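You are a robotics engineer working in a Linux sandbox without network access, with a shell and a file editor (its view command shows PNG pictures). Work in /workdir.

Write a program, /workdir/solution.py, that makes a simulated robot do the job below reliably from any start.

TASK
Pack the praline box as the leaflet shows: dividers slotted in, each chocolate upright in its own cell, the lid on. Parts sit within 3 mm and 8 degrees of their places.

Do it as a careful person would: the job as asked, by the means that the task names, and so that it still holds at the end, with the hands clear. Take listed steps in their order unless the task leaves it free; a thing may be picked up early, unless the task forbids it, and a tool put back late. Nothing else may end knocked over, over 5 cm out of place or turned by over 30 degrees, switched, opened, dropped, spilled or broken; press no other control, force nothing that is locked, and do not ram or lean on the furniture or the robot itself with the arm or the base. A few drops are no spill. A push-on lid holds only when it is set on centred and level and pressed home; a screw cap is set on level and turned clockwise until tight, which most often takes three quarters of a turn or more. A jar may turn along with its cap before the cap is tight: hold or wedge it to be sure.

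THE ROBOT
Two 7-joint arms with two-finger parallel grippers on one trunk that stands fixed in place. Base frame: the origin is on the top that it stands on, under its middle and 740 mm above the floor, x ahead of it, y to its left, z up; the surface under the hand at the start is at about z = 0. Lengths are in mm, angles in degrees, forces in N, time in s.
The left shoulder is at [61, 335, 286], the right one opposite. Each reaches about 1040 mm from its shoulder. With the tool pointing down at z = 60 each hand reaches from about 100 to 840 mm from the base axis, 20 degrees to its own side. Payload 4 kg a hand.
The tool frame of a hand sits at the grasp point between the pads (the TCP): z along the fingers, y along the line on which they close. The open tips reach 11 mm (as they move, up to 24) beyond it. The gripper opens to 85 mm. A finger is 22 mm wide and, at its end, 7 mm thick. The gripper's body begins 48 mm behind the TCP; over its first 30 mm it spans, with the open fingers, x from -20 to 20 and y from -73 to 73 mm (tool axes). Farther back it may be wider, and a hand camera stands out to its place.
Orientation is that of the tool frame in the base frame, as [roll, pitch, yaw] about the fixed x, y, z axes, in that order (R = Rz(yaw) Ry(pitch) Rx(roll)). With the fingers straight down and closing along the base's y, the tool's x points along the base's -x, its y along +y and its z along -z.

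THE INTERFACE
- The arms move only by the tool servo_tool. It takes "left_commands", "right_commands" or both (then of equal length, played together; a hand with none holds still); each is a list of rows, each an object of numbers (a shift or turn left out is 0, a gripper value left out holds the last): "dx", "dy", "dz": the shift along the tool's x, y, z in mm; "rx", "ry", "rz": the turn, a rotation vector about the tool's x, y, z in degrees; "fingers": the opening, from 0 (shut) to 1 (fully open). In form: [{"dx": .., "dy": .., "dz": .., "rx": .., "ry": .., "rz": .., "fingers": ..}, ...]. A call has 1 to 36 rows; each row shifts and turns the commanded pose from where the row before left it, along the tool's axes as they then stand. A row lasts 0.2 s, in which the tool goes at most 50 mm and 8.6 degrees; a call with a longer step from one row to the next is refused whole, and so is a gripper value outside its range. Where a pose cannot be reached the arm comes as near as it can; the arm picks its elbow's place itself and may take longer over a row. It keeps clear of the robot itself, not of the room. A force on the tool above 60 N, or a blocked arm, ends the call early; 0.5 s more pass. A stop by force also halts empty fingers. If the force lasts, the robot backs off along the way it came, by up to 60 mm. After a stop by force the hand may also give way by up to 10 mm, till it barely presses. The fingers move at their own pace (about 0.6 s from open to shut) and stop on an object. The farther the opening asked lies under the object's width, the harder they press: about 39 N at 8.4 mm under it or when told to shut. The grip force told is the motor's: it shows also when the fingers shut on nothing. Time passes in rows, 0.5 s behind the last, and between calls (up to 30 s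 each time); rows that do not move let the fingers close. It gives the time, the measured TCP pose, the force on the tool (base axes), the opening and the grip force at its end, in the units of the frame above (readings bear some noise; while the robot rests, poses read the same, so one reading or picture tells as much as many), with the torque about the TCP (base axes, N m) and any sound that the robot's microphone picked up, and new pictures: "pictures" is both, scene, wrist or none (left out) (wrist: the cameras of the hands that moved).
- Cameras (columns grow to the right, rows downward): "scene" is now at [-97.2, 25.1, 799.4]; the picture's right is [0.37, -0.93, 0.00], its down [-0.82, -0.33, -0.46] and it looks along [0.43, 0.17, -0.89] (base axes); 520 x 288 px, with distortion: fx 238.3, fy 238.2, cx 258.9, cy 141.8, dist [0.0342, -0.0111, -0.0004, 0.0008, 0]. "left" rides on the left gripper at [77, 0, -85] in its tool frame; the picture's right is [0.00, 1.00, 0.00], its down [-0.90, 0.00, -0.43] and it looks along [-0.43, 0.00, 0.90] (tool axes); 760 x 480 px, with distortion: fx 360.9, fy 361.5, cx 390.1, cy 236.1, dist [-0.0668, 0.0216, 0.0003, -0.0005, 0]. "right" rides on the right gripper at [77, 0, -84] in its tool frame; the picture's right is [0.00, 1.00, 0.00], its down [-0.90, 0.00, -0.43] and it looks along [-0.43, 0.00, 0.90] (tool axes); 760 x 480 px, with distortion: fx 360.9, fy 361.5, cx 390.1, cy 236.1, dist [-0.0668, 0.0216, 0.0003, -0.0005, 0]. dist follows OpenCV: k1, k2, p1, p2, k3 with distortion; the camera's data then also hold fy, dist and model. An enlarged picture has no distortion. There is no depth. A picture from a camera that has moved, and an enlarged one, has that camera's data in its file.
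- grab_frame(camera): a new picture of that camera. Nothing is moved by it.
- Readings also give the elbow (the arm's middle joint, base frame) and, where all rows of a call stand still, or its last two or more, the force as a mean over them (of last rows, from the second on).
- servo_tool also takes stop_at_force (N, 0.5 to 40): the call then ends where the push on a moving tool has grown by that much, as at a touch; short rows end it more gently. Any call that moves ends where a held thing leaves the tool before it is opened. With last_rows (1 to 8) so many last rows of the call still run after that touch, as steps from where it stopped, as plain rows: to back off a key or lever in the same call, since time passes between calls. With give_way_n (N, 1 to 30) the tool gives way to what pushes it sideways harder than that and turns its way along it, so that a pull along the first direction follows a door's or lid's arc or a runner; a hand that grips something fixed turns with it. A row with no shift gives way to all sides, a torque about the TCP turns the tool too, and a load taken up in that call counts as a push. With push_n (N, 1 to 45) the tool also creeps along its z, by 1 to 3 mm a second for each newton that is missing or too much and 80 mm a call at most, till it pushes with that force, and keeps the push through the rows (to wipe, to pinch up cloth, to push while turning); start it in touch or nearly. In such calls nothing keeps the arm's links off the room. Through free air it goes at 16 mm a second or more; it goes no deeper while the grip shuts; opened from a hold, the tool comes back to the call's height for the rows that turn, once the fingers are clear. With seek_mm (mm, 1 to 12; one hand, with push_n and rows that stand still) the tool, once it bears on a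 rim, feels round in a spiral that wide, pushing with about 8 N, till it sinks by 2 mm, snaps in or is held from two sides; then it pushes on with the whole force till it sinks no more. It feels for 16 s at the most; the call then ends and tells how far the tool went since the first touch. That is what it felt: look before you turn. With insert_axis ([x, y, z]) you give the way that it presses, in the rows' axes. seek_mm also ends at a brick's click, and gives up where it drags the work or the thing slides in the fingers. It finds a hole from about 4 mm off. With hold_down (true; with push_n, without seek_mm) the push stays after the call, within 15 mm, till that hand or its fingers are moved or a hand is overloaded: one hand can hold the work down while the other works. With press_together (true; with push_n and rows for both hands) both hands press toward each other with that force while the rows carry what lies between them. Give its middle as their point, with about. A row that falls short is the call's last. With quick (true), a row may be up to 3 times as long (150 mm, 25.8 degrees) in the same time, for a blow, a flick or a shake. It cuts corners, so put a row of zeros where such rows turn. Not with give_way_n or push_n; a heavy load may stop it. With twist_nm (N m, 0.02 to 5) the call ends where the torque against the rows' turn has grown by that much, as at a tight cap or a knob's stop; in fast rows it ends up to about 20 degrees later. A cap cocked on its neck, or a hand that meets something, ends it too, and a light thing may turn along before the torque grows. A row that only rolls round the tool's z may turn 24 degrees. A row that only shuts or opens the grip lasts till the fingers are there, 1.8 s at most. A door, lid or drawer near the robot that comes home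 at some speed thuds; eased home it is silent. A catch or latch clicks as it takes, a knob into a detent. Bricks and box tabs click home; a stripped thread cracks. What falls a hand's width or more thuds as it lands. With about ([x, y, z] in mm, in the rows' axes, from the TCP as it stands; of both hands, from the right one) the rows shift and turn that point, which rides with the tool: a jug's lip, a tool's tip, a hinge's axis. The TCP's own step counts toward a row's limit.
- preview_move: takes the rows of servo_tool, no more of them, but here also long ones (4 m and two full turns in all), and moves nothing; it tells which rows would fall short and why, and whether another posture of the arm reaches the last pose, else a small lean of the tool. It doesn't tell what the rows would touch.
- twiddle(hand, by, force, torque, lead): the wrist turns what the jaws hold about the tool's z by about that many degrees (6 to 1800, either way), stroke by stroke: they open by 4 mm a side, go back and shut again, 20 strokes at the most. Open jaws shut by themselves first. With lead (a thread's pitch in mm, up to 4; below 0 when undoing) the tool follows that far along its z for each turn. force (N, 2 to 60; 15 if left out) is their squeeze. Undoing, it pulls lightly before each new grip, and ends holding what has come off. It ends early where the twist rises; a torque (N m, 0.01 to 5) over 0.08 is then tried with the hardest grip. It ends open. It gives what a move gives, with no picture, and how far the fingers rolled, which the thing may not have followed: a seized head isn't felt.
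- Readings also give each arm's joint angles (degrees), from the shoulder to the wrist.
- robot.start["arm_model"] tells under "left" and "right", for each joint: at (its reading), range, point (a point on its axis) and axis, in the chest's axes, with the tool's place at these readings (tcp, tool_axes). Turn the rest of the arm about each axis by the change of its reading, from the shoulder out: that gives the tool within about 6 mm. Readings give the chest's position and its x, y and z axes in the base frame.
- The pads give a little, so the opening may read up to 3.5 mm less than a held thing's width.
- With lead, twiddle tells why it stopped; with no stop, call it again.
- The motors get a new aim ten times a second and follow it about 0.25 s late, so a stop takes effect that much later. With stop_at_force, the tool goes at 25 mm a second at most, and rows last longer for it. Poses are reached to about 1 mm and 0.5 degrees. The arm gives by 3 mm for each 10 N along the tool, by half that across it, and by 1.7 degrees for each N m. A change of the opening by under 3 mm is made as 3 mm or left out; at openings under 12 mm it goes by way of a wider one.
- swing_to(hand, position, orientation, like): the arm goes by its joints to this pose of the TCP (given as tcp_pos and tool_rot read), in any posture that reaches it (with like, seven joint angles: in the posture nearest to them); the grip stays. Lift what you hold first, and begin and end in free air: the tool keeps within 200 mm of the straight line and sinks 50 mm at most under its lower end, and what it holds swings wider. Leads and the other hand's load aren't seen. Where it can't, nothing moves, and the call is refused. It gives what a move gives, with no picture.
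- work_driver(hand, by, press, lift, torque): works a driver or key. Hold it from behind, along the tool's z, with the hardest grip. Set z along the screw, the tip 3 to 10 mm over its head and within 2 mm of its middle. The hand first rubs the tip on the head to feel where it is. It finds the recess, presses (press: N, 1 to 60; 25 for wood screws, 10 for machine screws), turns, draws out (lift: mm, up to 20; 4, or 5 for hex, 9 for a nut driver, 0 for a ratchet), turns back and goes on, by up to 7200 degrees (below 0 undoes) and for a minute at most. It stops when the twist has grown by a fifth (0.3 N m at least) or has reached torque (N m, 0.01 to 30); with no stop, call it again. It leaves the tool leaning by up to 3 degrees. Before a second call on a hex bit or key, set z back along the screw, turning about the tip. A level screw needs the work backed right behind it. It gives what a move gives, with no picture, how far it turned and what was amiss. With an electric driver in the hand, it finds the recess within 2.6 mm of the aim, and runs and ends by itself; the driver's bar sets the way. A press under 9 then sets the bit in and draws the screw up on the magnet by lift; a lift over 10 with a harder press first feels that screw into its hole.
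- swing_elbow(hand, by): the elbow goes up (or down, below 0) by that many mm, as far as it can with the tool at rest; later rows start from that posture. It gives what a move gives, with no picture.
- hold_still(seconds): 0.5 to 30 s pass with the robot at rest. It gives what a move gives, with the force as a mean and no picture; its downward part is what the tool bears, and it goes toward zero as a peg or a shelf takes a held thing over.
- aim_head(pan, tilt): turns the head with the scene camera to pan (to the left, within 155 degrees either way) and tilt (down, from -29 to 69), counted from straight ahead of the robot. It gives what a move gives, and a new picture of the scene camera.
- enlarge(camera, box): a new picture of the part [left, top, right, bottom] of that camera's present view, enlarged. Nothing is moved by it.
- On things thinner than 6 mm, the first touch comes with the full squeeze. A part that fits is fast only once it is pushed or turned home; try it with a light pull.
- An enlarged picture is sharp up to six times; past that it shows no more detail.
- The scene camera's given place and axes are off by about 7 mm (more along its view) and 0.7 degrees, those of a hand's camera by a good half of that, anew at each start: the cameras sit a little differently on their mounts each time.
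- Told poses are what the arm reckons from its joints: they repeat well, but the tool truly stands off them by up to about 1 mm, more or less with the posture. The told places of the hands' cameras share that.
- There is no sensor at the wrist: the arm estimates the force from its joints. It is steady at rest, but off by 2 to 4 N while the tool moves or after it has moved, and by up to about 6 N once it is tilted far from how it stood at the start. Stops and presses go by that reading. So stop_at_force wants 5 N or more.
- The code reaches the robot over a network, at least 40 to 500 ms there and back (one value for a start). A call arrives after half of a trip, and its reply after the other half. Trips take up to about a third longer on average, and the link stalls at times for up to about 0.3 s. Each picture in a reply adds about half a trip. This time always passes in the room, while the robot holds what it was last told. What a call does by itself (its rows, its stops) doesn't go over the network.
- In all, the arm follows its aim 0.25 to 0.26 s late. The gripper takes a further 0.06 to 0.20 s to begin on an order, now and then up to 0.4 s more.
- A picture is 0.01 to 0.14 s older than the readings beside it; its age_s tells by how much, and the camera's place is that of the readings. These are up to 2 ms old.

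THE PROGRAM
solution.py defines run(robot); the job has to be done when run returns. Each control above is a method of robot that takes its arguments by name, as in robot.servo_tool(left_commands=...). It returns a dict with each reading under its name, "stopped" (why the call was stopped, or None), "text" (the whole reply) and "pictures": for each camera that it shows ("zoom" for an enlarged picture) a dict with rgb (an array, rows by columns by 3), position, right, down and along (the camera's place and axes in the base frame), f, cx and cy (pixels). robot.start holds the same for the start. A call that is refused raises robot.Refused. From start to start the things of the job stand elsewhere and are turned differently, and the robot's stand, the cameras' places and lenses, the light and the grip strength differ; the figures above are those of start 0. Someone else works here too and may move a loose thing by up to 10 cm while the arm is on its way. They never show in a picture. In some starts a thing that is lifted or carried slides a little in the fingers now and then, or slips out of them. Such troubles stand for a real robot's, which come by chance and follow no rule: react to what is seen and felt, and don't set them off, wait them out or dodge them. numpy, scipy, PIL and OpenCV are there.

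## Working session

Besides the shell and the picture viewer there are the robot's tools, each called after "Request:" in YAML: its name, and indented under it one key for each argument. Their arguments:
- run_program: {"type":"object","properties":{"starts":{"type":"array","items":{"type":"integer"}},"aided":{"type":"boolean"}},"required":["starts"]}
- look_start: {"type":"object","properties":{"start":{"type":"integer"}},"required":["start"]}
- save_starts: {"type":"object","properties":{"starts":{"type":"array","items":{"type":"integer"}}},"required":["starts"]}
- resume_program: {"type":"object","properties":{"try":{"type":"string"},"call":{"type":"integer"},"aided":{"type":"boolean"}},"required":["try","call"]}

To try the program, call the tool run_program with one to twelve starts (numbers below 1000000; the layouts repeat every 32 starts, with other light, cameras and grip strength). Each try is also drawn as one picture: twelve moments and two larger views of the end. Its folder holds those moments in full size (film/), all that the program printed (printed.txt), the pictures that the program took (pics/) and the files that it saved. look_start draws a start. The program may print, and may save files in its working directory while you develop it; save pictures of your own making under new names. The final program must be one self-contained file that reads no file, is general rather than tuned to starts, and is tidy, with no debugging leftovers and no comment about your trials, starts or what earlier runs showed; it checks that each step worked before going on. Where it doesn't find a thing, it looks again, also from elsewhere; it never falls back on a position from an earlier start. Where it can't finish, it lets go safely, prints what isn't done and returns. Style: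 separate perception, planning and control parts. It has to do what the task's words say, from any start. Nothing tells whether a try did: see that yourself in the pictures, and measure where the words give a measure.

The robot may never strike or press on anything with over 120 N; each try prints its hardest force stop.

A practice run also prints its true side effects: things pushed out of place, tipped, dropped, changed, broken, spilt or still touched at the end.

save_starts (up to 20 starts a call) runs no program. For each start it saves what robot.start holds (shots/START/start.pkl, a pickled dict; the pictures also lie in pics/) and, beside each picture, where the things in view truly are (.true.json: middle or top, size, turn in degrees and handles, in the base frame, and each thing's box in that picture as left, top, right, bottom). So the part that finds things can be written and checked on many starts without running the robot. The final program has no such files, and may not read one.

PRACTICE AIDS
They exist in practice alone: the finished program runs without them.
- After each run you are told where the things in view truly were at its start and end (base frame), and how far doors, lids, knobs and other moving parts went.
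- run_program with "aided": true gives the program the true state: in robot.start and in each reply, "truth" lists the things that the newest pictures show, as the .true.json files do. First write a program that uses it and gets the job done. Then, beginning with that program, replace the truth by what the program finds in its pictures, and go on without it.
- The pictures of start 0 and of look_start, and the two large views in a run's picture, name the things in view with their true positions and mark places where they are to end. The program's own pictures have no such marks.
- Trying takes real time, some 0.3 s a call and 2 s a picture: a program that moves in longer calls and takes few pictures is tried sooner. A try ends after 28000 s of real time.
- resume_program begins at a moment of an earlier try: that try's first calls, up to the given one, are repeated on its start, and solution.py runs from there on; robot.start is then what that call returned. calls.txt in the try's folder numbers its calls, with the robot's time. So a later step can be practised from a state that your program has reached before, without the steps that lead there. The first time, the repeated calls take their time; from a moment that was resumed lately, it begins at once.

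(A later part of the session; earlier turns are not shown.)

Request:
run_program:
  starts: [138,151,152,154,155,156,157,158]
  aided: true

```text
start 138: the program ran to its end; ended at 1456 s after 739 calls; force stops 0; side effects: none; picture: runs/029_start138/film.png
truly, at the start (base frame, mm): long divider strip middle [163.0, 325.0, 22.0], turned -102.0 degrees; long divider strip middle [196.0, 319.0, 22.0], turned -102.0 degrees; short divider strip middle [228.0, 312.0, 22.0], turned -102.0 degrees; short divider strip middle [260.0, 306.0, 22.0], turned -102.0 degrees; ribboned lid middle [361.0, 285.0, 38.0], turned -102.0 degrees; cherry bonbon middle [279.0, -285.0, 16.0], turned -82.0 degrees; pistachio praline middle [303.0, -443.0, 16.0], turned -42.0 degrees; white truffle middle [291.0, -364.0, 16.0], turned -2.0 degrees; hazelnut praline middle [370.0, -352.0, 16.0], turned 38.0 degrees; foil bonbon middle [382.0, -432.0, 16.0], turned 78.0 degrees; hazelnut praline middle [358.0, -273.0, 16.0], turned 118.0 degrees; white truffle middle [222.0, -375.0, 16.0], turned 158.0 degrees; pistachio praline middle [233.0, -454.0, 16.0], turned -162.0 degrees; cherry bonbon middle [210.0, -295.0, 16.0], turned -122.0 degrees; praline leaflet middle [603.0, -101.0, 133.0], turned -92.0 degrees; praline tray middle [311.0, -361.0, 6.0], turned -82.0 degrees
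truly, at the end (base frame, mm): long divider strip middle [304.0, -14.0, 31.0], turned -90.0 degrees; long divider strip middle [348.0, -13.0, 31.0], turned -90.0 degrees; short divider strip middle [327.0, -37.0, 31.0], turned 0.0 degrees; short divider strip middle [326.0, 11.0, 31.0], turned 0.0 degrees; ribboned lid middle [326.0, -13.0, 52.0], turned 90.0 degrees; cherry bonbon middle [279.0, -285.0, 16.0], turned -82.0 degrees; pistachio praline middle [303.0, -443.0, 16.0], turned -42.0 degrees; white truffle middle [291.0, -364.0, 16.0], turned -2.0 degrees; hazelnut praline middle [370.0, -352.0, 16.0], turned 38.0 degrees; foil bonbon middle [382.0, -432.0, 16.0], turned 78.0 degrees; hazelnut praline middle [358.0, -273.0, 16.0], turned 118.0 degrees; white truffle middle [222.0, -375.0, 16.0], turned 158.0 degrees; pistachio praline middle [233.0, -454.0, 16.0], turned -162.0 degrees; cherry bonbon middle [210.0, -295.0, 16.0], turned -122.0 degrees
long divider: test drop
long divider: the hand could not get down to it
long divider: test drop
long divider: it does not sit in its slots
short divider: test drop
short divider: the fingers closed on nothing
short divider: the fingers closed on nothing
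short divider: the fingers closed on nothing
short divider: the fingers met something
short divider: test drop
short divider: the fingers closed on nothing
short divider: the fingers closed on nothing
short divider: the fingers closed on nothing
lid: test drop
undone []

start 151: the program ran to its end; ended at 732 s after 375 calls; force stops 0; side effects: none; picture: runs/029_start151/film.png
truly, at the start (base frame, mm): long divider strip middle [209.0, 388.0, 22.0], turned -84.0 degrees; long divider strip middle [242.0, 391.0, 22.0], turned -84.0 degrees; short divider strip middle [275.0, 394.0, 22.0], turned -84.0 degrees; short divider strip middle [308.0, 397.0, 22.0], turned -84.0 degrees; ribboned lid middle [410.0, 407.0, 38.0], turned -84.0 degrees; cherry bonbon middle [286.0, -166.0, 16.0], turned -74.0 degrees; pistachio praline middle [331.0, -319.0, 16.0], turned -34.0 degrees; white truffle middle [309.0, -242.0, 16.0], turned 6.0 degrees; hazelnut praline middle [385.0, -220.0, 16.0], turned 46.0 degrees; foil bonbon middle [408.0, -297.0, 16.0], turned 86.0 degrees; hazelnut praline middle [363.0, -143.0, 16.0], turned 126.0 degrees; white truffle middle [241.0, -262.0, 16.0], turned 166.0 degrees; pistachio praline middle [264.0, -339.0, 16.0], turned -154.0 degrees; cherry bonbon middle [219.0, -185.0, 16.0], turned -114.0 degrees; praline leaflet middle [629.0, 85.0, 133.0], turned -90.0 degrees; praline box middle [325.0, 85.0, 34.0], turned -90.0 degrees
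truly, at the end (base frame, mm): long divider strip middle [303.0, 85.0, 31.0], turned -90.0 degrees; long divider strip middle [348.0, 86.0, 31.0], turned -90.0 degrees; short divider strip middle [273.0, 393.0, 21.0], turned -81.0 degrees; short divider strip middle [308.0, 397.0, 22.0], turned -84.0 degrees; ribboned lid middle [410.0, 407.0, 38.0], turned -84.0 degrees; cherry bonbon middle [286.0, -166.0, 16.0], turned -74.0 degrees; pistachio praline middle [331.0, -319.0, 16.0], turned -34.0 degrees; white truffle middle [309.0, -242.0, 16.0], turned 6.0 degrees; hazelnut praline middle [385.0, -220.0, 16.0], turned 46.0 degrees; foil bonbon middle [408.0, -297.0, 16.0], turned 86.0 degrees; hazelnut praline middle [363.0, -143.0, 16.0], turned 126.0 degrees; white truffle middle [241.0, -262.0, 16.0], turned 166.0 degrees; pistachio praline middle [264.0, -339.0, 16.0], turned -154.0 degrees; cherry bonbon middle [219.0, -185.0, 16.0], turned -114.0 degrees; divider board middle [342.0, 400.0, 10.0], turned -84.0 degrees
long divider: test drop
short divider: test drop
short divider: it lies where the fingers cannot take it
short divider: the hand could not get there
short divider: it lies where the fingers cannot take it
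short divider: the hand could not get there
short divider: it lies where the fingers cannot take it
undone ['2 of the dividers', 'the pralines', 'the lid']

start 152: the program ran to its end; ended at 544 s after 322 calls; force stops 0; side effects: none; picture: runs/029_start152/film.png
truly, at the start (base frame, mm): long divider strip middle [192.0, 316.0, 22.0], turned -93.0 degrees; long divider strip middle [225.0, 315.0, 22.0], turned -93.0 degrees; short divider strip middle [258.0, 313.0, 22.0], turned -93.0 degrees; short divider strip middle [291.0, 312.0, 22.0], turned -93.0 degrees; ribboned lid middle [394.0, 307.0, 38.0], turned -93.0 degrees; cherry bonbon middle [291.0, -233.0, 16.0], turned -97.0 degrees; pistachio praline middle [273.0, -392.0, 16.0], turned -57.0 degrees; white truffle middle [282.0, -313.0, 16.0], turned -17.0 degrees; hazelnut praline middle [362.0, -322.0, 16.0], turned 23.0 degrees; foil bonbon middle [352.0, -401.0, 16.0], turned 63.0 degrees; hazelnut praline middle [371.0, -242.0, 16.0], turned 103.0 degrees; white truffle middle [213.0, -304.0, 16.0], turned 143.0 degrees; pistachio praline middle [203.0, -384.0, 16.0], turned -177.0 degrees; cherry bonbon middle [222.0, -225.0, 16.0], turned -137.0 degrees; praline leaflet middle [595.0, 33.0, 133.0], turned -90.0 degrees; praline box middle [325.0, -15.0, 34.0], turned -90.0 degrees
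truly, at the end (base frame, mm): long divider strip middle [303.0, -16.0, 31.0], turned -90.0 degrees; long divider strip middle [348.0, -16.0, 31.0], turned 90.0 degrees; ribboned lid middle [325.0, -16.0, 52.0], turned -90.0 degrees; cherry bonbon middle [291.0, -233.0, 16.0], turned -97.0 degrees; pistachio praline middle [273.0, -392.0, 16.0], turned -57.0 degrees; white truffle middle [282.0, -313.0, 16.0], turned -17.0 degrees; hazelnut praline middle [362.0, -322.0, 16.0], turned 23.0 degrees; foil bonbon middle [352.0, -401.0, 16.0], turned 63.0 degrees; hazelnut praline middle [371.0, -242.0, 16.0], turned 103.0 degrees; white truffle middle [213.0, -304.0, 16.0], turned 143.0 degrees; pistachio praline middle [203.0, -384.0, 16.0], turned -177.0 degrees; cherry bonbon middle [222.0, -225.0, 16.0], turned -137.0 degrees
long divider: test drop
long divider: test drop
short divider: test drop
lid: test drop
undone []

start 154: the program ran to its end; ended at 709 s after 418 calls; force stops 0; side effects: none; picture: runs/029_start154/film.png
truly, at the start (base frame, mm): long divider strip middle [204.0, 500.0, 22.0], turned -76.0 degrees; long divider strip middle [236.0, 508.0, 22.0], turned -76.0 degrees; short divider strip middle [268.0, 516.0, 22.0], turned -76.0 degrees; short divider strip middle [300.0, 524.0, 22.0], turned -76.0 degrees; ribboned lid middle [400.0, 550.0, 38.0], turned -76.0 degrees; cherry bonbon middle [250.0, -28.0, 16.0], turned -100.0 degrees; pistachio praline middle [221.0, -186.0, 16.0], turned -60.0 degrees; white truffle middle [235.0, -107.0, 16.0], turned -20.0 degrees; hazelnut praline middle [314.0, -122.0, 16.0], turned 20.0 degrees; foil bonbon middle [300.0, -200.0, 16.0], turned 60.0 degrees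; hazelnut praline middle [328.0, -43.0, 16.0], turned 100.0 degrees; white truffle middle [166.0, -95.0, 16.0], turned 140.0 degrees; pistachio praline middle [152.0, -173.0, 16.0], turned 180.0 degrees; cherry bonbon middle [181.0, -16.0, 16.0], turned -140.0 degrees; praline leaflet middle [551.0, 105.0, 133.0], turned -91.0 degrees; praline tray middle [255.0, -111.0, 6.0], turned -100.0 degrees
truly, at the end (base frame, mm): ribboned lid middle [328.0, 185.0, 52.0], turned -90.0 degrees; cherry bonbon middle [250.0, -28.0, 16.0], turned -100.0 degrees; pistachio praline middle [221.0, -186.0, 16.0], turned -60.0 degrees; white truffle middle [235.0, -107.0, 16.0], turned -20.0 degrees; hazelnut praline middle [314.0, -122.0, 16.0], turned 20.0 degrees; foil bonbon middle [300.0, -200.0, 16.0], turned 60.0 degrees; hazelnut praline middle [328.0, -43.0, 16.0], turned 100.0 degrees; white truffle middle [166.0, -95.0, 16.0], turned 140.0 degrees; pistachio praline middle [152.0, -173.0, 16.0], turned 180.0 degrees; cherry bonbon middle [181.0, -16.0, 16.0], turned -140.0 degrees; divider board middle [333.0, 533.0, 10.0], turned -76.0 degrees
long divider: test drop
long divider: test drop
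short divider: test drop
short divider: test drop
lid: test drop
undone []

start 155: the program ran to its end; ended at 1010 s after 570 calls; force stops 0; side effects: none; picture: runs/029_start155/film.png
truly, at the start (base frame, mm): long divider strip middle [199.0, 406.0, 22.0], turned -79.0 degrees; long divider strip middle [231.0, 413.0, 22.0], turned -79.0 degrees; short divider strip middle [264.0, 419.0, 22.0], turned -79.0 degrees; short divider strip middle [296.0, 426.0, 22.0], turned -79.0 degrees; ribboned lid middle [397.0, 446.0, 38.0], turned -79.0 degrees; cherry bonbon middle [317.0, -60.0, 16.0], turned -91.0 degrees; pistachio praline middle [315.0, -220.0, 16.0], turned -51.0 degrees; white truffle middle [316.0, -140.0, 16.0], turned -11.0 degrees; hazelnut praline middle [396.0, -141.0, 16.0], turned 29.0 degrees; foil bonbon middle [395.0, -221.0, 16.0], turned 69.0 degrees; hazelnut praline middle [397.0, -61.0, 16.0], turned 109.0 degrees; white truffle middle [246.0, -139.0, 16.0], turned 149.0 degrees; pistachio praline middle [245.0, -219.0, 16.0], turned -171.0 degrees; cherry bonbon middle [247.0, -59.0, 16.0], turned -131.0 degrees; divider board middle [329.0, 432.0, 10.0], turned -79.0 degrees; praline leaflet middle [618.0, 100.0, 133.0], turned -89.0 degrees
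truly, at the end (base frame, mm): ribboned lid middle [326.0, 134.0, 52.0], turned 90.0 degrees; cherry bonbon middle [317.0, -60.0, 16.0], turned -91.0 degrees; pistachio praline middle [315.0, -220.0, 16.0], turned -51.0 degrees; white truffle middle [316.0, -140.0, 16.0], turned -11.0 degrees; hazelnut praline middle [396.0, -141.0, 16.0], turned 29.0 degrees; foil bonbon middle [395.0, -221.0, 16.0], turned 69.0 degrees; hazelnut praline middle [397.0, -61.0, 16.0], turned 109.0 degrees; white truffle middle [246.0, -139.0, 16.0], turned 149.0 degrees; pistachio praline middle [245.0, -219.0, 16.0], turned -171.0 degrees; cherry bonbon middle [247.0, -59.0, 16.0], turned -131.0 degrees; divider board middle [327.0, 432.0, 10.0], turned -79.0 degrees
long divider: test drop
long divider: it does not sit in its slots
short divider: test drop
short divider: the fingers closed on nothing
short divider: the fingers closed on nothing
short divider: the hand could not get there
short divider: it does not sit in its slots
short divider: test drop
lid: test drop
undone []

start 156: the program ran to its end; ended at 614 s after 340 calls; force stops 0; side effects: none; picture: runs/029_start156/film.png
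truly, at the start (base frame, mm): long divider strip middle [201.0, 362.0, 22.0], turned -86.0 degrees; long divider strip middle [234.0, 365.0, 22.0], turned -86.0 degrees; short divider strip middle [267.0, 368.0, 22.0], turned -86.0 degrees; short divider strip middle [299.0, 370.0, 22.0], turned -86.0 degrees; ribboned lid middle [402.0, 378.0, 38.0], turned -86.0 degrees; cherry bonbon middle [294.0, -151.0, 16.0], turned -99.0 degrees; pistachio praline middle [268.0, -309.0, 16.0], turned -59.0 degrees; white truffle middle [281.0, -230.0, 16.0], turned -19.0 degrees; hazelnut praline middle [360.0, -243.0, 16.0], turned 21.0 degrees; foil bonbon middle [347.0, -322.0, 16.0], turned 61.0 degrees; hazelnut praline middle [373.0, -164.0, 16.0], turned 101.0 degrees; white truffle middle [212.0, -219.0, 16.0], turned 141.0 degrees; pistachio praline middle [199.0, -298.0, 16.0], turned -179.0 degrees; cherry bonbon middle [225.0, -140.0, 16.0], turned -139.0 degrees; praline box middle [325.0, 85.0, 34.0], turned -90.0 degrees; packing jig middle [325.0, 85.0, 13.0], turned -90.0 degrees
truly, at the end (base frame, mm): ribboned lid middle [328.0, 84.0, 52.0], turned 90.0 degrees; cherry bonbon middle [294.0, -151.0, 16.0], turned -99.0 degrees; pistachio praline middle [268.0, -309.0, 16.0], turned -59.0 degrees; white truffle middle [281.0, -230.0, 16.0], turned -19.0 degrees; hazelnut praline middle [360.0, -243.0, 16.0], turned 21.0 degrees; foil bonbon middle [347.0, -322.0, 16.0], turned 61.0 degrees; hazelnut praline middle [373.0, -164.0, 16.0], turned 101.0 degrees; white truffle middle [212.0, -219.0, 16.0], turned 141.0 degrees; pistachio praline middle [199.0, -298.0, 16.0], turned -179.0 degrees; cherry bonbon middle [225.0, -140.0, 16.0], turned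 -139.0 degrees
long divider: test drop
long divider: test drop
short divider: test drop
lid: test drop
undone []

start 157: the program ran to its end; ended at 1132 s after 683 calls; force stops 0; side effects: none; picture: runs/029_start157/film.png
truly, at the start (base frame, mm): long divider strip middle [153.0, 523.0, 22.0], turned -89.0 degrees; long divider strip middle [186.0, 523.0, 22.0], turned -89.0 degrees; short divider strip middle [219.0, 524.0, 22.0], turned -89.0 degrees; short divider strip middle [252.0, 524.0, 22.0], turned -89.0 degrees; ribboned lid middle [355.0, 526.0, 38.0], turned -89.0 degrees; cherry bonbon middle [254.0, -30.0, 16.0], turned -98.0 degrees; pistachio praline middle [233.0, -188.0, 16.0], turned -58.0 degrees; white truffle middle [243.0, -109.0, 16.0], turned -18.0 degrees; hazelnut praline middle [323.0, -120.0, 16.0], turned 22.0 degrees; foil bonbon middle [312.0, -199.0, 16.0], turned 62.0 degrees; hazelnut praline middle [333.0, -40.0, 16.0], turned 102.0 degrees; white truffle middle [174.0, -100.0, 16.0], turned 142.0 degrees; pistachio praline middle [164.0, -179.0, 16.0], turned -178.0 degrees; cherry bonbon middle [185.0, -21.0, 16.0], turned -138.0 degrees; divider board middle [286.0, 525.0, 10.0], turned -89.0 degrees; praline box middle [325.0, 185.0, 34.0], turned -90.0 degrees
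truly, at the end (base frame, mm): long divider strip middle [303.0, 184.0, 31.0], turned 90.0 degrees; long divider strip middle [348.0, 184.0, 31.0], turned 90.0 degrees; short divider strip middle [326.0, 160.0, 31.0], turned -180.0 degrees; short divider strip middle [326.0, 208.0, 31.0], turned 180.0 degrees; ribboned lid middle [358.0, 352.0, 41.0], turned -90.0 degrees; cherry bonbon middle [254.0, -30.0, 16.0], turned -98.0 degrees; pistachio praline middle [233.0, -188.0, 16.0], turned -58.0 degrees; white truffle middle [243.0, -109.0, 16.0], turned -18.0 degrees; hazelnut praline middle [323.0, -120.0, 16.0], turned 22.0 degrees; foil bonbon middle [312.0, -199.0, 16.0], turned 62.0 degrees; hazelnut praline middle [333.0, -40.0, 16.0], turned 102.0 degrees; white truffle middle [174.0, -100.0, 16.0], turned 142.0 degrees; pistachio praline middle [164.0, -179.0, 16.0], turned -178.0 degrees; cherry bonbon middle [185.0, -21.0, 16.0], turned -138.0 degrees; divider board middle [286.0, 525.0, 10.0], turned -89.0 degrees
long divider: test drop
short divider: test drop
short divider: test drop
lid: test drop
lid: it is not to be seen
lid: it is not to be seen
lid: it is not to be seen
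lid: it is not to be seen
lid: it is not to be seen
undone ['the lid']

start 158: the program ran to its end; ended at 509 s after 289 calls; force stops 0; side effects: none; picture: runs/029_start158/film.png
truly, at the start (base frame, mm): long divider strip middle [209.0, 495.0, 22.0], turned -97.0 degrees; long divider strip middle [241.0, 491.0, 22.0], turned -97.0 degrees; short divider strip middle [274.0, 487.0, 22.0], turned -97.0 degrees; short divider strip middle [307.0, 482.0, 22.0], turned -97.0 degrees; ribboned lid middle [409.0, 469.0, 38.0], turned -97.0 degrees; cherry bonbon middle [215.0, -55.0, 16.0], turned -87.0 degrees; pistachio praline middle [222.0, -215.0, 16.0], turned -47.0 degrees; white truffle middle [219.0, -135.0, 16.0], turned -7.0 degrees; hazelnut praline middle [299.0, -132.0, 16.0], turned 33.0 degrees; foil bonbon middle [302.0, -212.0, 16.0], turned 73.0 degrees; hazelnut praline middle [295.0, -52.0, 16.0], turned 113.0 degrees; white truffle middle [149.0, -138.0, 16.0], turned 153.0 degrees; pistachio praline middle [152.0, -218.0, 16.0], turned -167.0 degrees; cherry bonbon middle [145.0, -59.0, 16.0], turned -127.0 degrees; praline box middle [325.0, 185.0, 34.0], turned -90.0 degrees; praline leaflet middle [596.0, 66.0, 133.0], turned -91.0 degrees
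truly, at the end (base frame, mm): ribboned lid middle [326.0, 185.0, 52.0], turned -90.0 degrees; cherry bonbon middle [215.0, -55.0, 16.0], turned -87.0 degrees; pistachio praline middle [222.0, -215.0, 16.0], turned -47.0 degrees; white truffle middle [219.0, -135.0, 16.0], turned -7.0 degrees; hazelnut praline middle [299.0, -132.0, 16.0], turned 33.0 degrees; foil bonbon middle [302.0, -212.0, 16.0], turned 73.0 degrees; hazelnut praline middle [295.0, -52.0, 16.0], turned 113.0 degrees; white truffle middle [149.0, -138.0, 16.0], turned 153.0 degrees; pistachio praline middle [152.0, -218.0, 16.0], turned -167.0 degrees; cherry bonbon middle [145.0, -59.0, 16.0], turned -127.0 degrees; divider board middle [342.0, 478.0, 10.0], turned -97.0 degrees
long divider: test drop
short divider: test drop
short divider: test drop
lid: test drop
undone []
```

```bash
cd /workdir; ls; ls src dev; wc -l src/*.py; cat build.py
```

```text
build.py
dev
mont.py
pics
runs
shots
solution.py
src
start0
tab.py
v
dev:
base.py
cal.pkl
dbg.py
ds.py
e1.py
e2.py
e3.py
e4.py
e5.py
e6.py
e7.py
e8.py
ed.py
falls.py
fix4l.npy
lay.pkl
leafs.py
lib.py
mkres.py
res_state.py
show.sh
slides.py
src_v1
src_v2
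sum.py
t1.py
t10.py
t11.py
t12.py
t13.py
t2.py
t20.py
t21.py
t22.py
t23.py
t24.py
t3.py
t30.py
t31.py
t32.py
t33.py
t34.py
t35.py
t36.py
t37.py
t38.py
t39.py
t4.py
t40.py
t5.py
t6.py
t7.py
t8.py
t9.py
vis.py
x10.py
x11.py
x12.py
x13.py
x14.py
x15.py
x16.py
x17.py
x18.py
x19.py
x20.py
x9.py

src:
a_head.py
b1_view.py
b2_box.py
b3_parts.py
b4_sight.py
b5_stray.py
c_arm.py
d_plan.py
e_hand.py
f_pack.py
  135 src/a_head.py
  160 src/b1_view.py
   48 src/b2_box.py
  276 src/b3_parts.py
   55 src/b4_sight.py
  159 src/b5_stray.py
  109 src/c_arm.py
  251 src/d_plan.py
  191 src/e_hand.py
  528 src/f_pack.py
 1912 total
import os,sys
final='final' in sys.argv[1:]
extra=[a for a in sys.argv[1:] if a!='final']
parts=[open('src/'+f).read() for f in sorted(os.listdir('src')) if f.endswith('.py')]
if not final: parts.insert(1,open('dev/dbg.py').read())
s='\n\n\n'.join(p.strip('\n') for p in parts+[open(e).read() for e in extra])+'\n'
if final: s=''.join(l for l in s.splitlines(True) if not l.rstrip().endswith('# DBG'))
compile(s,'solution.py','exec'); open('solution.py','w').write(s); print(len(s.splitlines()),'lines')
```

```bash
cd /workdir; cat src/a_head.py src/b1_view.py src/b2_box.py
```

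```text
import copy
from contextlib import suppress
from itertools import product

import numpy as np
import cv2
from scipy.ndimage import gaussian_filter1d
from scipy.optimize import least_squares
from scipy.spatial.transform import Rotation

UP = np.array([0.0, 0.0, 1.0])
TIP = 23.0            # fingertips beyond the TCP at small openings
FULL_OPENING = 85.0

# The box: x across, y along, heights over the table.
BOX_HALF = np.array([72.3, 78.3])
WALL = 3.0
FLOOR_Z, LINER_Z, RIM_Z = 22.0, 40.0, 50.0
PITCH = np.array([44.4, 48.4])

# Strips: x along, origin under the middle of the lower edge.
STRIP_LENGTH = {"long": 150.0, "short": 138.0}
STRIP_THICKNESS, STRIP_HEIGHT = 2.5, 18.0
BOARD_Z, GROOVE_Z = 20.0, 13.0

# The lid: axes as the box's, origin in the middle of its open side.
LID_HALF = np.array([76.0, 82.0])
LID_HEIGHT, RIBBON_WIDTH = 19.0, 16.0
LID_SEAT_Z = 34.0

# Pralines: radius and height of the circles that span their outline, origin under the cup.
TRAY_Z = 4.0
CUP = [(12.1, 0.0), (14.5, 11.5)]
DOME = [(12.6, 15.4), (10.7, 18.7), (7.5, 21.3), (3.4, 22.8)]
PROFILES = {"cherry": CUP + DOME, "foil": CUP + DOME, "white": CUP + DOME,
            "hazelnut": CUP + [(12.3, 19.4), (3.0, 22.5)], "pistachio": CUP + [(13.4, 18.0), (2.0, 22.5)]}

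# The leaflet's plan: cells counted away from the robot and to its left.
CELLS = {(0, 0): "foil", (0, 1): "hazelnut", (0, -1): "hazelnut", (1, 0): "pistachio", (-1, 0): "pistachio",
         (1, 1): "white", (-1, -1): "white", (1, -1): "cherry", (-1, 1): "cherry"}

# The jaws: their opening on the way down, and the least that a held part leaves.
JAWS = {"long": (16, 1.0), "short": (16, 1.0), "lid": (34, 10.0), **{kind: (42, 22.0) for kind in PROFILES}}
EDGE_JAWS = (30, 12.0)
PRALINE_WIDTH, PRALINE_SQUEEZE, EDGE_SQUEEZE = 27.0, 13.0, 14.0


def wrap(angle, period=360.0):
    return (angle + period / 2) % period - period / 2


def about_z(angle):
    c, s = np.cos(np.radians(angle)), np.sin(np.radians(angle))
    return np.array([[c, -s, 0.0], [s, c, 0.0], [0.0, 0.0, 1.0]])


def about_y(angle):
    c, s = np.cos(np.radians(angle)), np.sin(np.radians(angle))
    return np.array([[c, 0.0, s], [0.0, 1.0, 0.0], [-s, 0.0, c]])


def turn(vector):
    return Rotation.from_rotvec(vector, degrees=True).as_matrix()


def turn_vector(matrix):
    return Rotation.from_matrix(matrix).as_rotvec(degrees=True)


def bearing(vector):
    return float(np.degrees(np.arctan2(vector[1], vector[0])))


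class Frame:
    """A place and three axes."""

    def __init__(self, origin, axes=np.eye(3)):
        self.origin = np.array(origin, float)
        self.axes = np.array(axes, float)

    @staticmethod
    def flat(x, y, z, yaw):
        return Frame([x, y, z], about_z(yaw))

    def __matmul__(self, other):
        return Frame(self.out(other.origin), self.axes @ other.axes)

    def inverse(self):
        return Frame(-self.origin @ self.axes, self.axes.T)

    def out(self, points):
        """Points given in this frame, in the frame around it."""
        return np.asarray(points, float) @ self.axes.T + self.origin

    def into(self, points):
        return (np.asarray(points, float) - self.origin) @ self.axes

    def shifted(self, shift):
        return Frame(self.origin + shift, self.axes)

    def raised(self, height):
        return self.shifted(height * UP)

    def nudged(self, change):
        """Shifted along and turned about its own axes by six numbers."""
        return self @ Frame(change[:3], turn(change[3:]))

    def toward(self, other, share):
        rotation = turn_vector(self.axes.T @ other.axes)
        return Frame(self.origin + share * (other.origin - self.origin), self.axes @ turn(share * rotation))

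    def gap(self, other):
        """Distance and angle to another frame."""
        return (np.linalg.norm(other.origin - self.origin),
                np.linalg.norm(turn_vector(self.axes.T @ other.axes)))

    @property
    def yaw(self):
        return bearing(self.axes[:, 0])

    @property
    def lean(self):
        return float(np.degrees(np.arcsin(self.axes[2, 0])))

    @property
    def tips(self):
        return self.out([0.0, 0.0, TIP])


def tool_pose(tips, yaw, lean=0.0):
    """The tool with its fingertips at a point, its camera's side toward yaw and raised by lean."""
    axes = about_z(yaw) @ about_y(-lean) @ np.diag([1.0, -1.0, -1.0])
    return Frame(np.asarray(tips, float) - TIP * axes[:, 2], axes)


def white_gains(rgb):
    """Channel gains that turn the table grey."""
    pixels = rgb.reshape(-1, 3)[::7].astype(float)
    pixels = pixels[pixels.max(axis=1) < 250]
    pixels = pixels[pixels[:, 2] >= np.percentile(pixels[:, 2], 65)]
    return np.median(pixels[:, 1:2] / np.maximum(pixels, 1), axis=0)


def colour_classes(rgb):
    """Masks of the job's colours for an array of white-balanced pixels."""
    hsv = cv2.cvtColor(rgb.reshape(-1, 1, 3).astype(np.float32) + 4, cv2.COLOR_RGB2HSV).reshape(rgb.shape)
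    hue, saturation, value = wrap(hsv[..., 0] - 150) + 150, hsv[..., 1], hsv[..., 2]
    return {
        "teal": (hue > 150) & (hue < 205) & (saturation > 0.24) & (value > 18),
        "gold": (hue > 38) & (hue < 60) & (saturation > 0.42) & (value > 40),
        "nut": (hue > 24) & (hue < 36) & (saturation > 0.45) & (value > 70),
        "brown": (hue > 6) & (hue < 27) & (saturation > 0.25) & (value > 25),
        "red": (hue > -12) & (hue <= 6) & (saturation > 0.5) & (value > 45),
        "green": (hue > 70) & (hue < 105) & (saturation > 0.3) & (value > 45),
        "cream": (hue > 25) & (hue < 65) & (saturation > 0.06) & (saturation < 0.3) & (value > 80),
    }


class View:
    """A hand camera's picture, with the mapping between its pixels and the base frame."""

    def __init__(self, picture, tool, opening, mount, gains):
        self.rgb = (picture["rgb"] * gains).astype(np.float32)
        self.focal = np.array([picture["f"], picture.get("fy", picture["f"])])
        self.centre = np.array([picture["cx"], picture["cy"]])
        self.distortion = np.array(picture.get("dist", np.zeros(5)), float)
        axes = np.array([picture["right"], picture["down"], picture["along"]], float).T
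        self.told = Frame(picture["position"], Rotation.from_matrix(axes).as_matrix())
        self.camera = self.told.nudged(mount)
        self.tool = tool
        self.free = np.ones(self.rgb.shape[:2], np.uint8)
        self.hide_fingers(opening)

    def project(self, points):
        local = self.camera.into(points)
        depth = np.maximum(local[..., 2], 1.0)
        x, y = np.clip(local[..., 0] / depth, -2, 2), np.clip(local[..., 1] / depth, -2, 2)
        k1, k2, p1, p2, k3 = self.distortion
        r2 = x * x + y * y
        limited = np.minimum(r2, 2.0)
        radial = 1 + limited * (k1 + limited * (k2 + limited * k3))
        return np.stack([x * radial + 2 * p1 * x * y + p2 * (r2 + 2 * x * x),
                         y * radial + p1 * (r2 + 2 * y * y) + 2 * p2 * x * y], -1) * self.focal + self.centre

    def hide_fingers(self, opening):
        inner, tip = opening / 2 - 0.5, 24.5 - 13 * (opening / FULL_OPENING) ** 2.4
        parts = [[(11.5, inner, tip), (11.5, inner + 9, tip), (7, inner + 17, tip - 5),
                  (11.5, inner, tip - 39), (14, inner + 18, tip - 39)],
                 [(15, inner + 6, tip - 36), (15, inner + 31, tip - 36), (14, 6, -50), (21, 75, -50)],
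                 [(14, 0, -50), (21, 75, -43), (30, 0, -70), (30, 75, -70)]]
        for part in parts:
            for side in (1, -1):
                self.hide(self.tool.out(np.vstack([np.array(part) * [flip, side, 1] for flip in (1, -1)])))

    def hide(self, corners):
        """Leave out of the picture what a convex body with these corners covers."""
        cv2.fillConvexPoly(self.free, cv2.convexHull(self.project(corners).astype(np.int32)), 0)

    def sample(self, pixels):
        """Colours at a two-dimensional array of pixels, and which of them the camera sees."""
        u, v = pixels[..., 0].astype(np.float32), pixels[..., 1].astype(np.float32)
        return (cv2.remap(self.rgb, u, v, cv2.INTER_LINEAR, borderMode=cv2.BORDER_REPLICATE),
                cv2.remap(self.free, u, v, cv2.INTER_NEAREST) > 0)

    def chart(self, frame, half_x, half_y, step):
        """The frame's plane as seen from above: its points, their colours and which are in view."""
        x, y = np.meshgrid(np.arange(-half_x, half_x + 1e-6, step), np.arange(-half_y, half_y + 1e-6, step),
                           indexing="ij")
        points = frame.out(np.stack([x, y, np.zeros_like(x)], -1))
        return (points, *self.sample(self.project(points)))

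    def table_chart(self, height, step):
        """A chart of all that the camera sees of the level plane at this height."""
        drop = self.camera.origin[2] - height
        along = self.camera.axes[:, 2]
        middle = self.camera.origin + along * drop / max(-along[2], 0.6)
        return self.chart(Frame.flat(middle[0], middle[1], height, self.tool.yaw), 0.9 * drop, 1.1 * drop, step)


class Edges:
    """Points of a model's outline, each with the way out of the part, in the model's frame."""

    def __init__(self, points, tangents, outward):
        self.points, self.tangents, self.outward = (np.array(a, float) for a in (points, tangents, outward))

    @staticmethod
    def along(lines, spacing):
        """From straight lines, each given as start, end and outward direction."""
        rows = []
        for start, end, outward in lines:
            start, span = np.array(start, float), np.subtract(end, start)
            length = np.linalg.norm(span)
            rows += [(start + share * span, span / length, outward)
                     for share in np.linspace(0, 1, int(length / spacing) + 2)]
        return Edges(*zip(*rows))


class EdgeMatch:
    """Where a picture shows a model's edges: a rise of a mix of the colour channels on the way out of the part."""

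    def __init__(self, view, frame, edges, reach, mix, plausible=None, bias=0.0):
        self.view, self.points = view, edges.points
        pixels = view.project(frame.out(edges.points))
        tangents = view.project(frame.out(edges.points + 0.5 * edges.tangents)) - pixels
        tangents /= np.linalg.norm(tangents, axis=1, keepdims=True) + 1e-9
        normals = tangents[:, ::-1] * [-1, 1]
        outward = view.project(frame.out(edges.points + 0.5 * edges.outward)) - pixels
        self.normals = normals * np.sign(np.sum(outward * normals, axis=1, keepdims=True))
        offsets = np.arange(-reach - 3, reach + 3.01, 0.5)
        lines = pixels[:, None] + self.normals[:, None] * offsets[None, :, None]
        colours = np.mean([view.sample(lines + side * tangents[:, None])[0] for side in (-1.5, -0.5, 0.5, 1.5)], axis=0)
        free = view.sample(lines)[1]
        rise = gaussian_filter1d(colours @ mix, 1.4, axis=1, order=1)
        peak = (rise >= np.roll(rise, 1, axis=1)) & (rise >= np.roll(rise, -1, axis=1))
        usable = peak & np.roll(free, 3, axis=1) & np.roll(free, -3, axis=1)
        if plausible:
            usable &= plausible(np.roll(colours, 4, axis=1), np.roll(colours, -4, axis=1))
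        score = rise * usable * (np.abs(offsets) <= reach)
        rows, best = np.arange(len(pixels)), np.clip(score.argmax(axis=1), 1, len(offsets) - 2)
        low, mid, high = (rise[rows, best + k] for k in (-1, 0, 1))
        offset = offsets[best] + 0.25 * (low - high) / np.minimum(low - 2 * mid + high, -1e-6) - bias
        self.pixels = pixels + self.normals * offset[:, None]
        self.visible = free[:, len(offsets) // 2]
        self.found = score[rows, best] > 2.0

    def misfit(self, frame):
        """Pixels by which each found edge point lies off the model at this frame."""
        error = np.sum((self.view.project(frame.out(self.points)) - self.pixels) * self.normals, axis=1)
        return error[self.found]

    def support(self, frame, tolerance=1.2):
        """The share of the visible outline that the picture bears out."""
        return np.sum(np.abs(self.misfit(frame)) < tolerance) / max(self.visible.sum(), 0.4 * len(self.visible))


REDDER, BLUE, BLUE_OVER_RED = np.array([[1.0, -0.25, -0.25], [0, 0, 1.0], [-1.0, 0, 1.0]])
LEVEL, LEVEL_AT_ANY_HEIGHT, UNROLLED, FREE = (0, 1, 5), (0, 1, 2, 5), (0, 1, 2, 4, 5), (0, 1, 2, 3, 4, 5)


def fit_frame(frame, match_at, reaches, freedoms=LEVEL, stiffness=0.02):
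    """Move a frame along the given freedoms till its model's edges lie on the picture's; also gives the support."""
    basis = np.eye(6)[list(freedoms)]
    for reach in reaches:
        matches = match_at(frame, reach)

        def misfit(change):
            moved = frame.nudged(change @ basis)
            return np.concatenate([match.misfit(moved) for match in matches] + [stiffness * change])

        change = least_squares(misfit, np.zeros(len(basis)), loss="soft_l1" if reach > 3 else "cauchy",
                               f_scale=0.5, max_nfev=25).x
        frame = frame.nudged(change @ basis)
    return frame, min(match.support(frame) for match in matches)


def leaves_teal(before, after):
    return colour_classes(before)["teal"] & (after[..., 0] * before[..., 1] > 1.25 * before[..., 0] * after[..., 1])


def wall_lines(view, box, axis, sign):
    """The edges of a wall's top that stand free against their background from this camera."""
    normal, span = sign * np.eye(3)[axis], np.eye(3)[1 - axis] * (BOX_HALF[1 - axis] - 7)
    camera = box.into(view.camera.origin) @ normal
    return [(normal * place + RIM_Z * UP - span, normal * place + RIM_Z * UP + span, way * normal)
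            for place, way in ((BOX_HALF[axis], 1), (BOX_HALF[axis] - WALL, -1)) if (place - camera) * way > 0]


def match_walls(view, box, reach, walls):
    edges = Edges.along([line for wall in walls for line in wall_lines(view, box, *wall)], 4.0)
    return EdgeMatch(view, box, edges, reach, REDDER, leaves_teal, bias=0.2)


def match_rim(view, box, reach):
    return [match_walls(view, box, reach, [(axis, 1), (axis, -1)]) for axis in (0, 1)]


def fit_box(view, guess, reaches=(14, 6, 2.5), freedoms=LEVEL, stiffness=0.3):
    """The box near a guess, and the support for the better and for the worse of its two pairs of walls."""
    box, _ = fit_frame(guess, lambda frame, reach: match_rim(view, frame, reach), reaches, freedoms, stiffness)
    tolerance = max(1.2, 0.7 * view.focal[0] / (view.camera.origin[2] - RIM_Z))
    return (box, *sorted((match.support(box, tolerance) for match in match_rim(view, box, 2 * tolerance)), reverse=True))


def calibrate_mount(views, box):
    """How the camera sits off its told place, from several views of the box; also the box and the least support."""
    state = np.zeros(9)
    prior = np.array([1 / 6, 1 / 6, 1 / 10, 1, 1, 1, 0.01, 0.01, 0.01])

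    def apply(values):
        for view in views:
            view.camera = view.told.nudged(values[:6])
        return box.nudged(np.eye(6)[list(LEVEL)].T @ values[6:])

    for reach in (28, 14, 6, 2.5):
        matches = [match for view in views for match in match_rim(view, apply(state), reach)]

        def misfit(values):
            frame = apply(values)
            return np.concatenate([match.misfit(frame) for match in matches] + [prior * values])

        state = least_squares(misfit, state, loss="soft_l1", f_scale=0.4, max_nfev=40).x
    fitted = apply(state)
    return state[:6], fitted, np.mean([match.support(fitted, 1.6) for match in matches])
```

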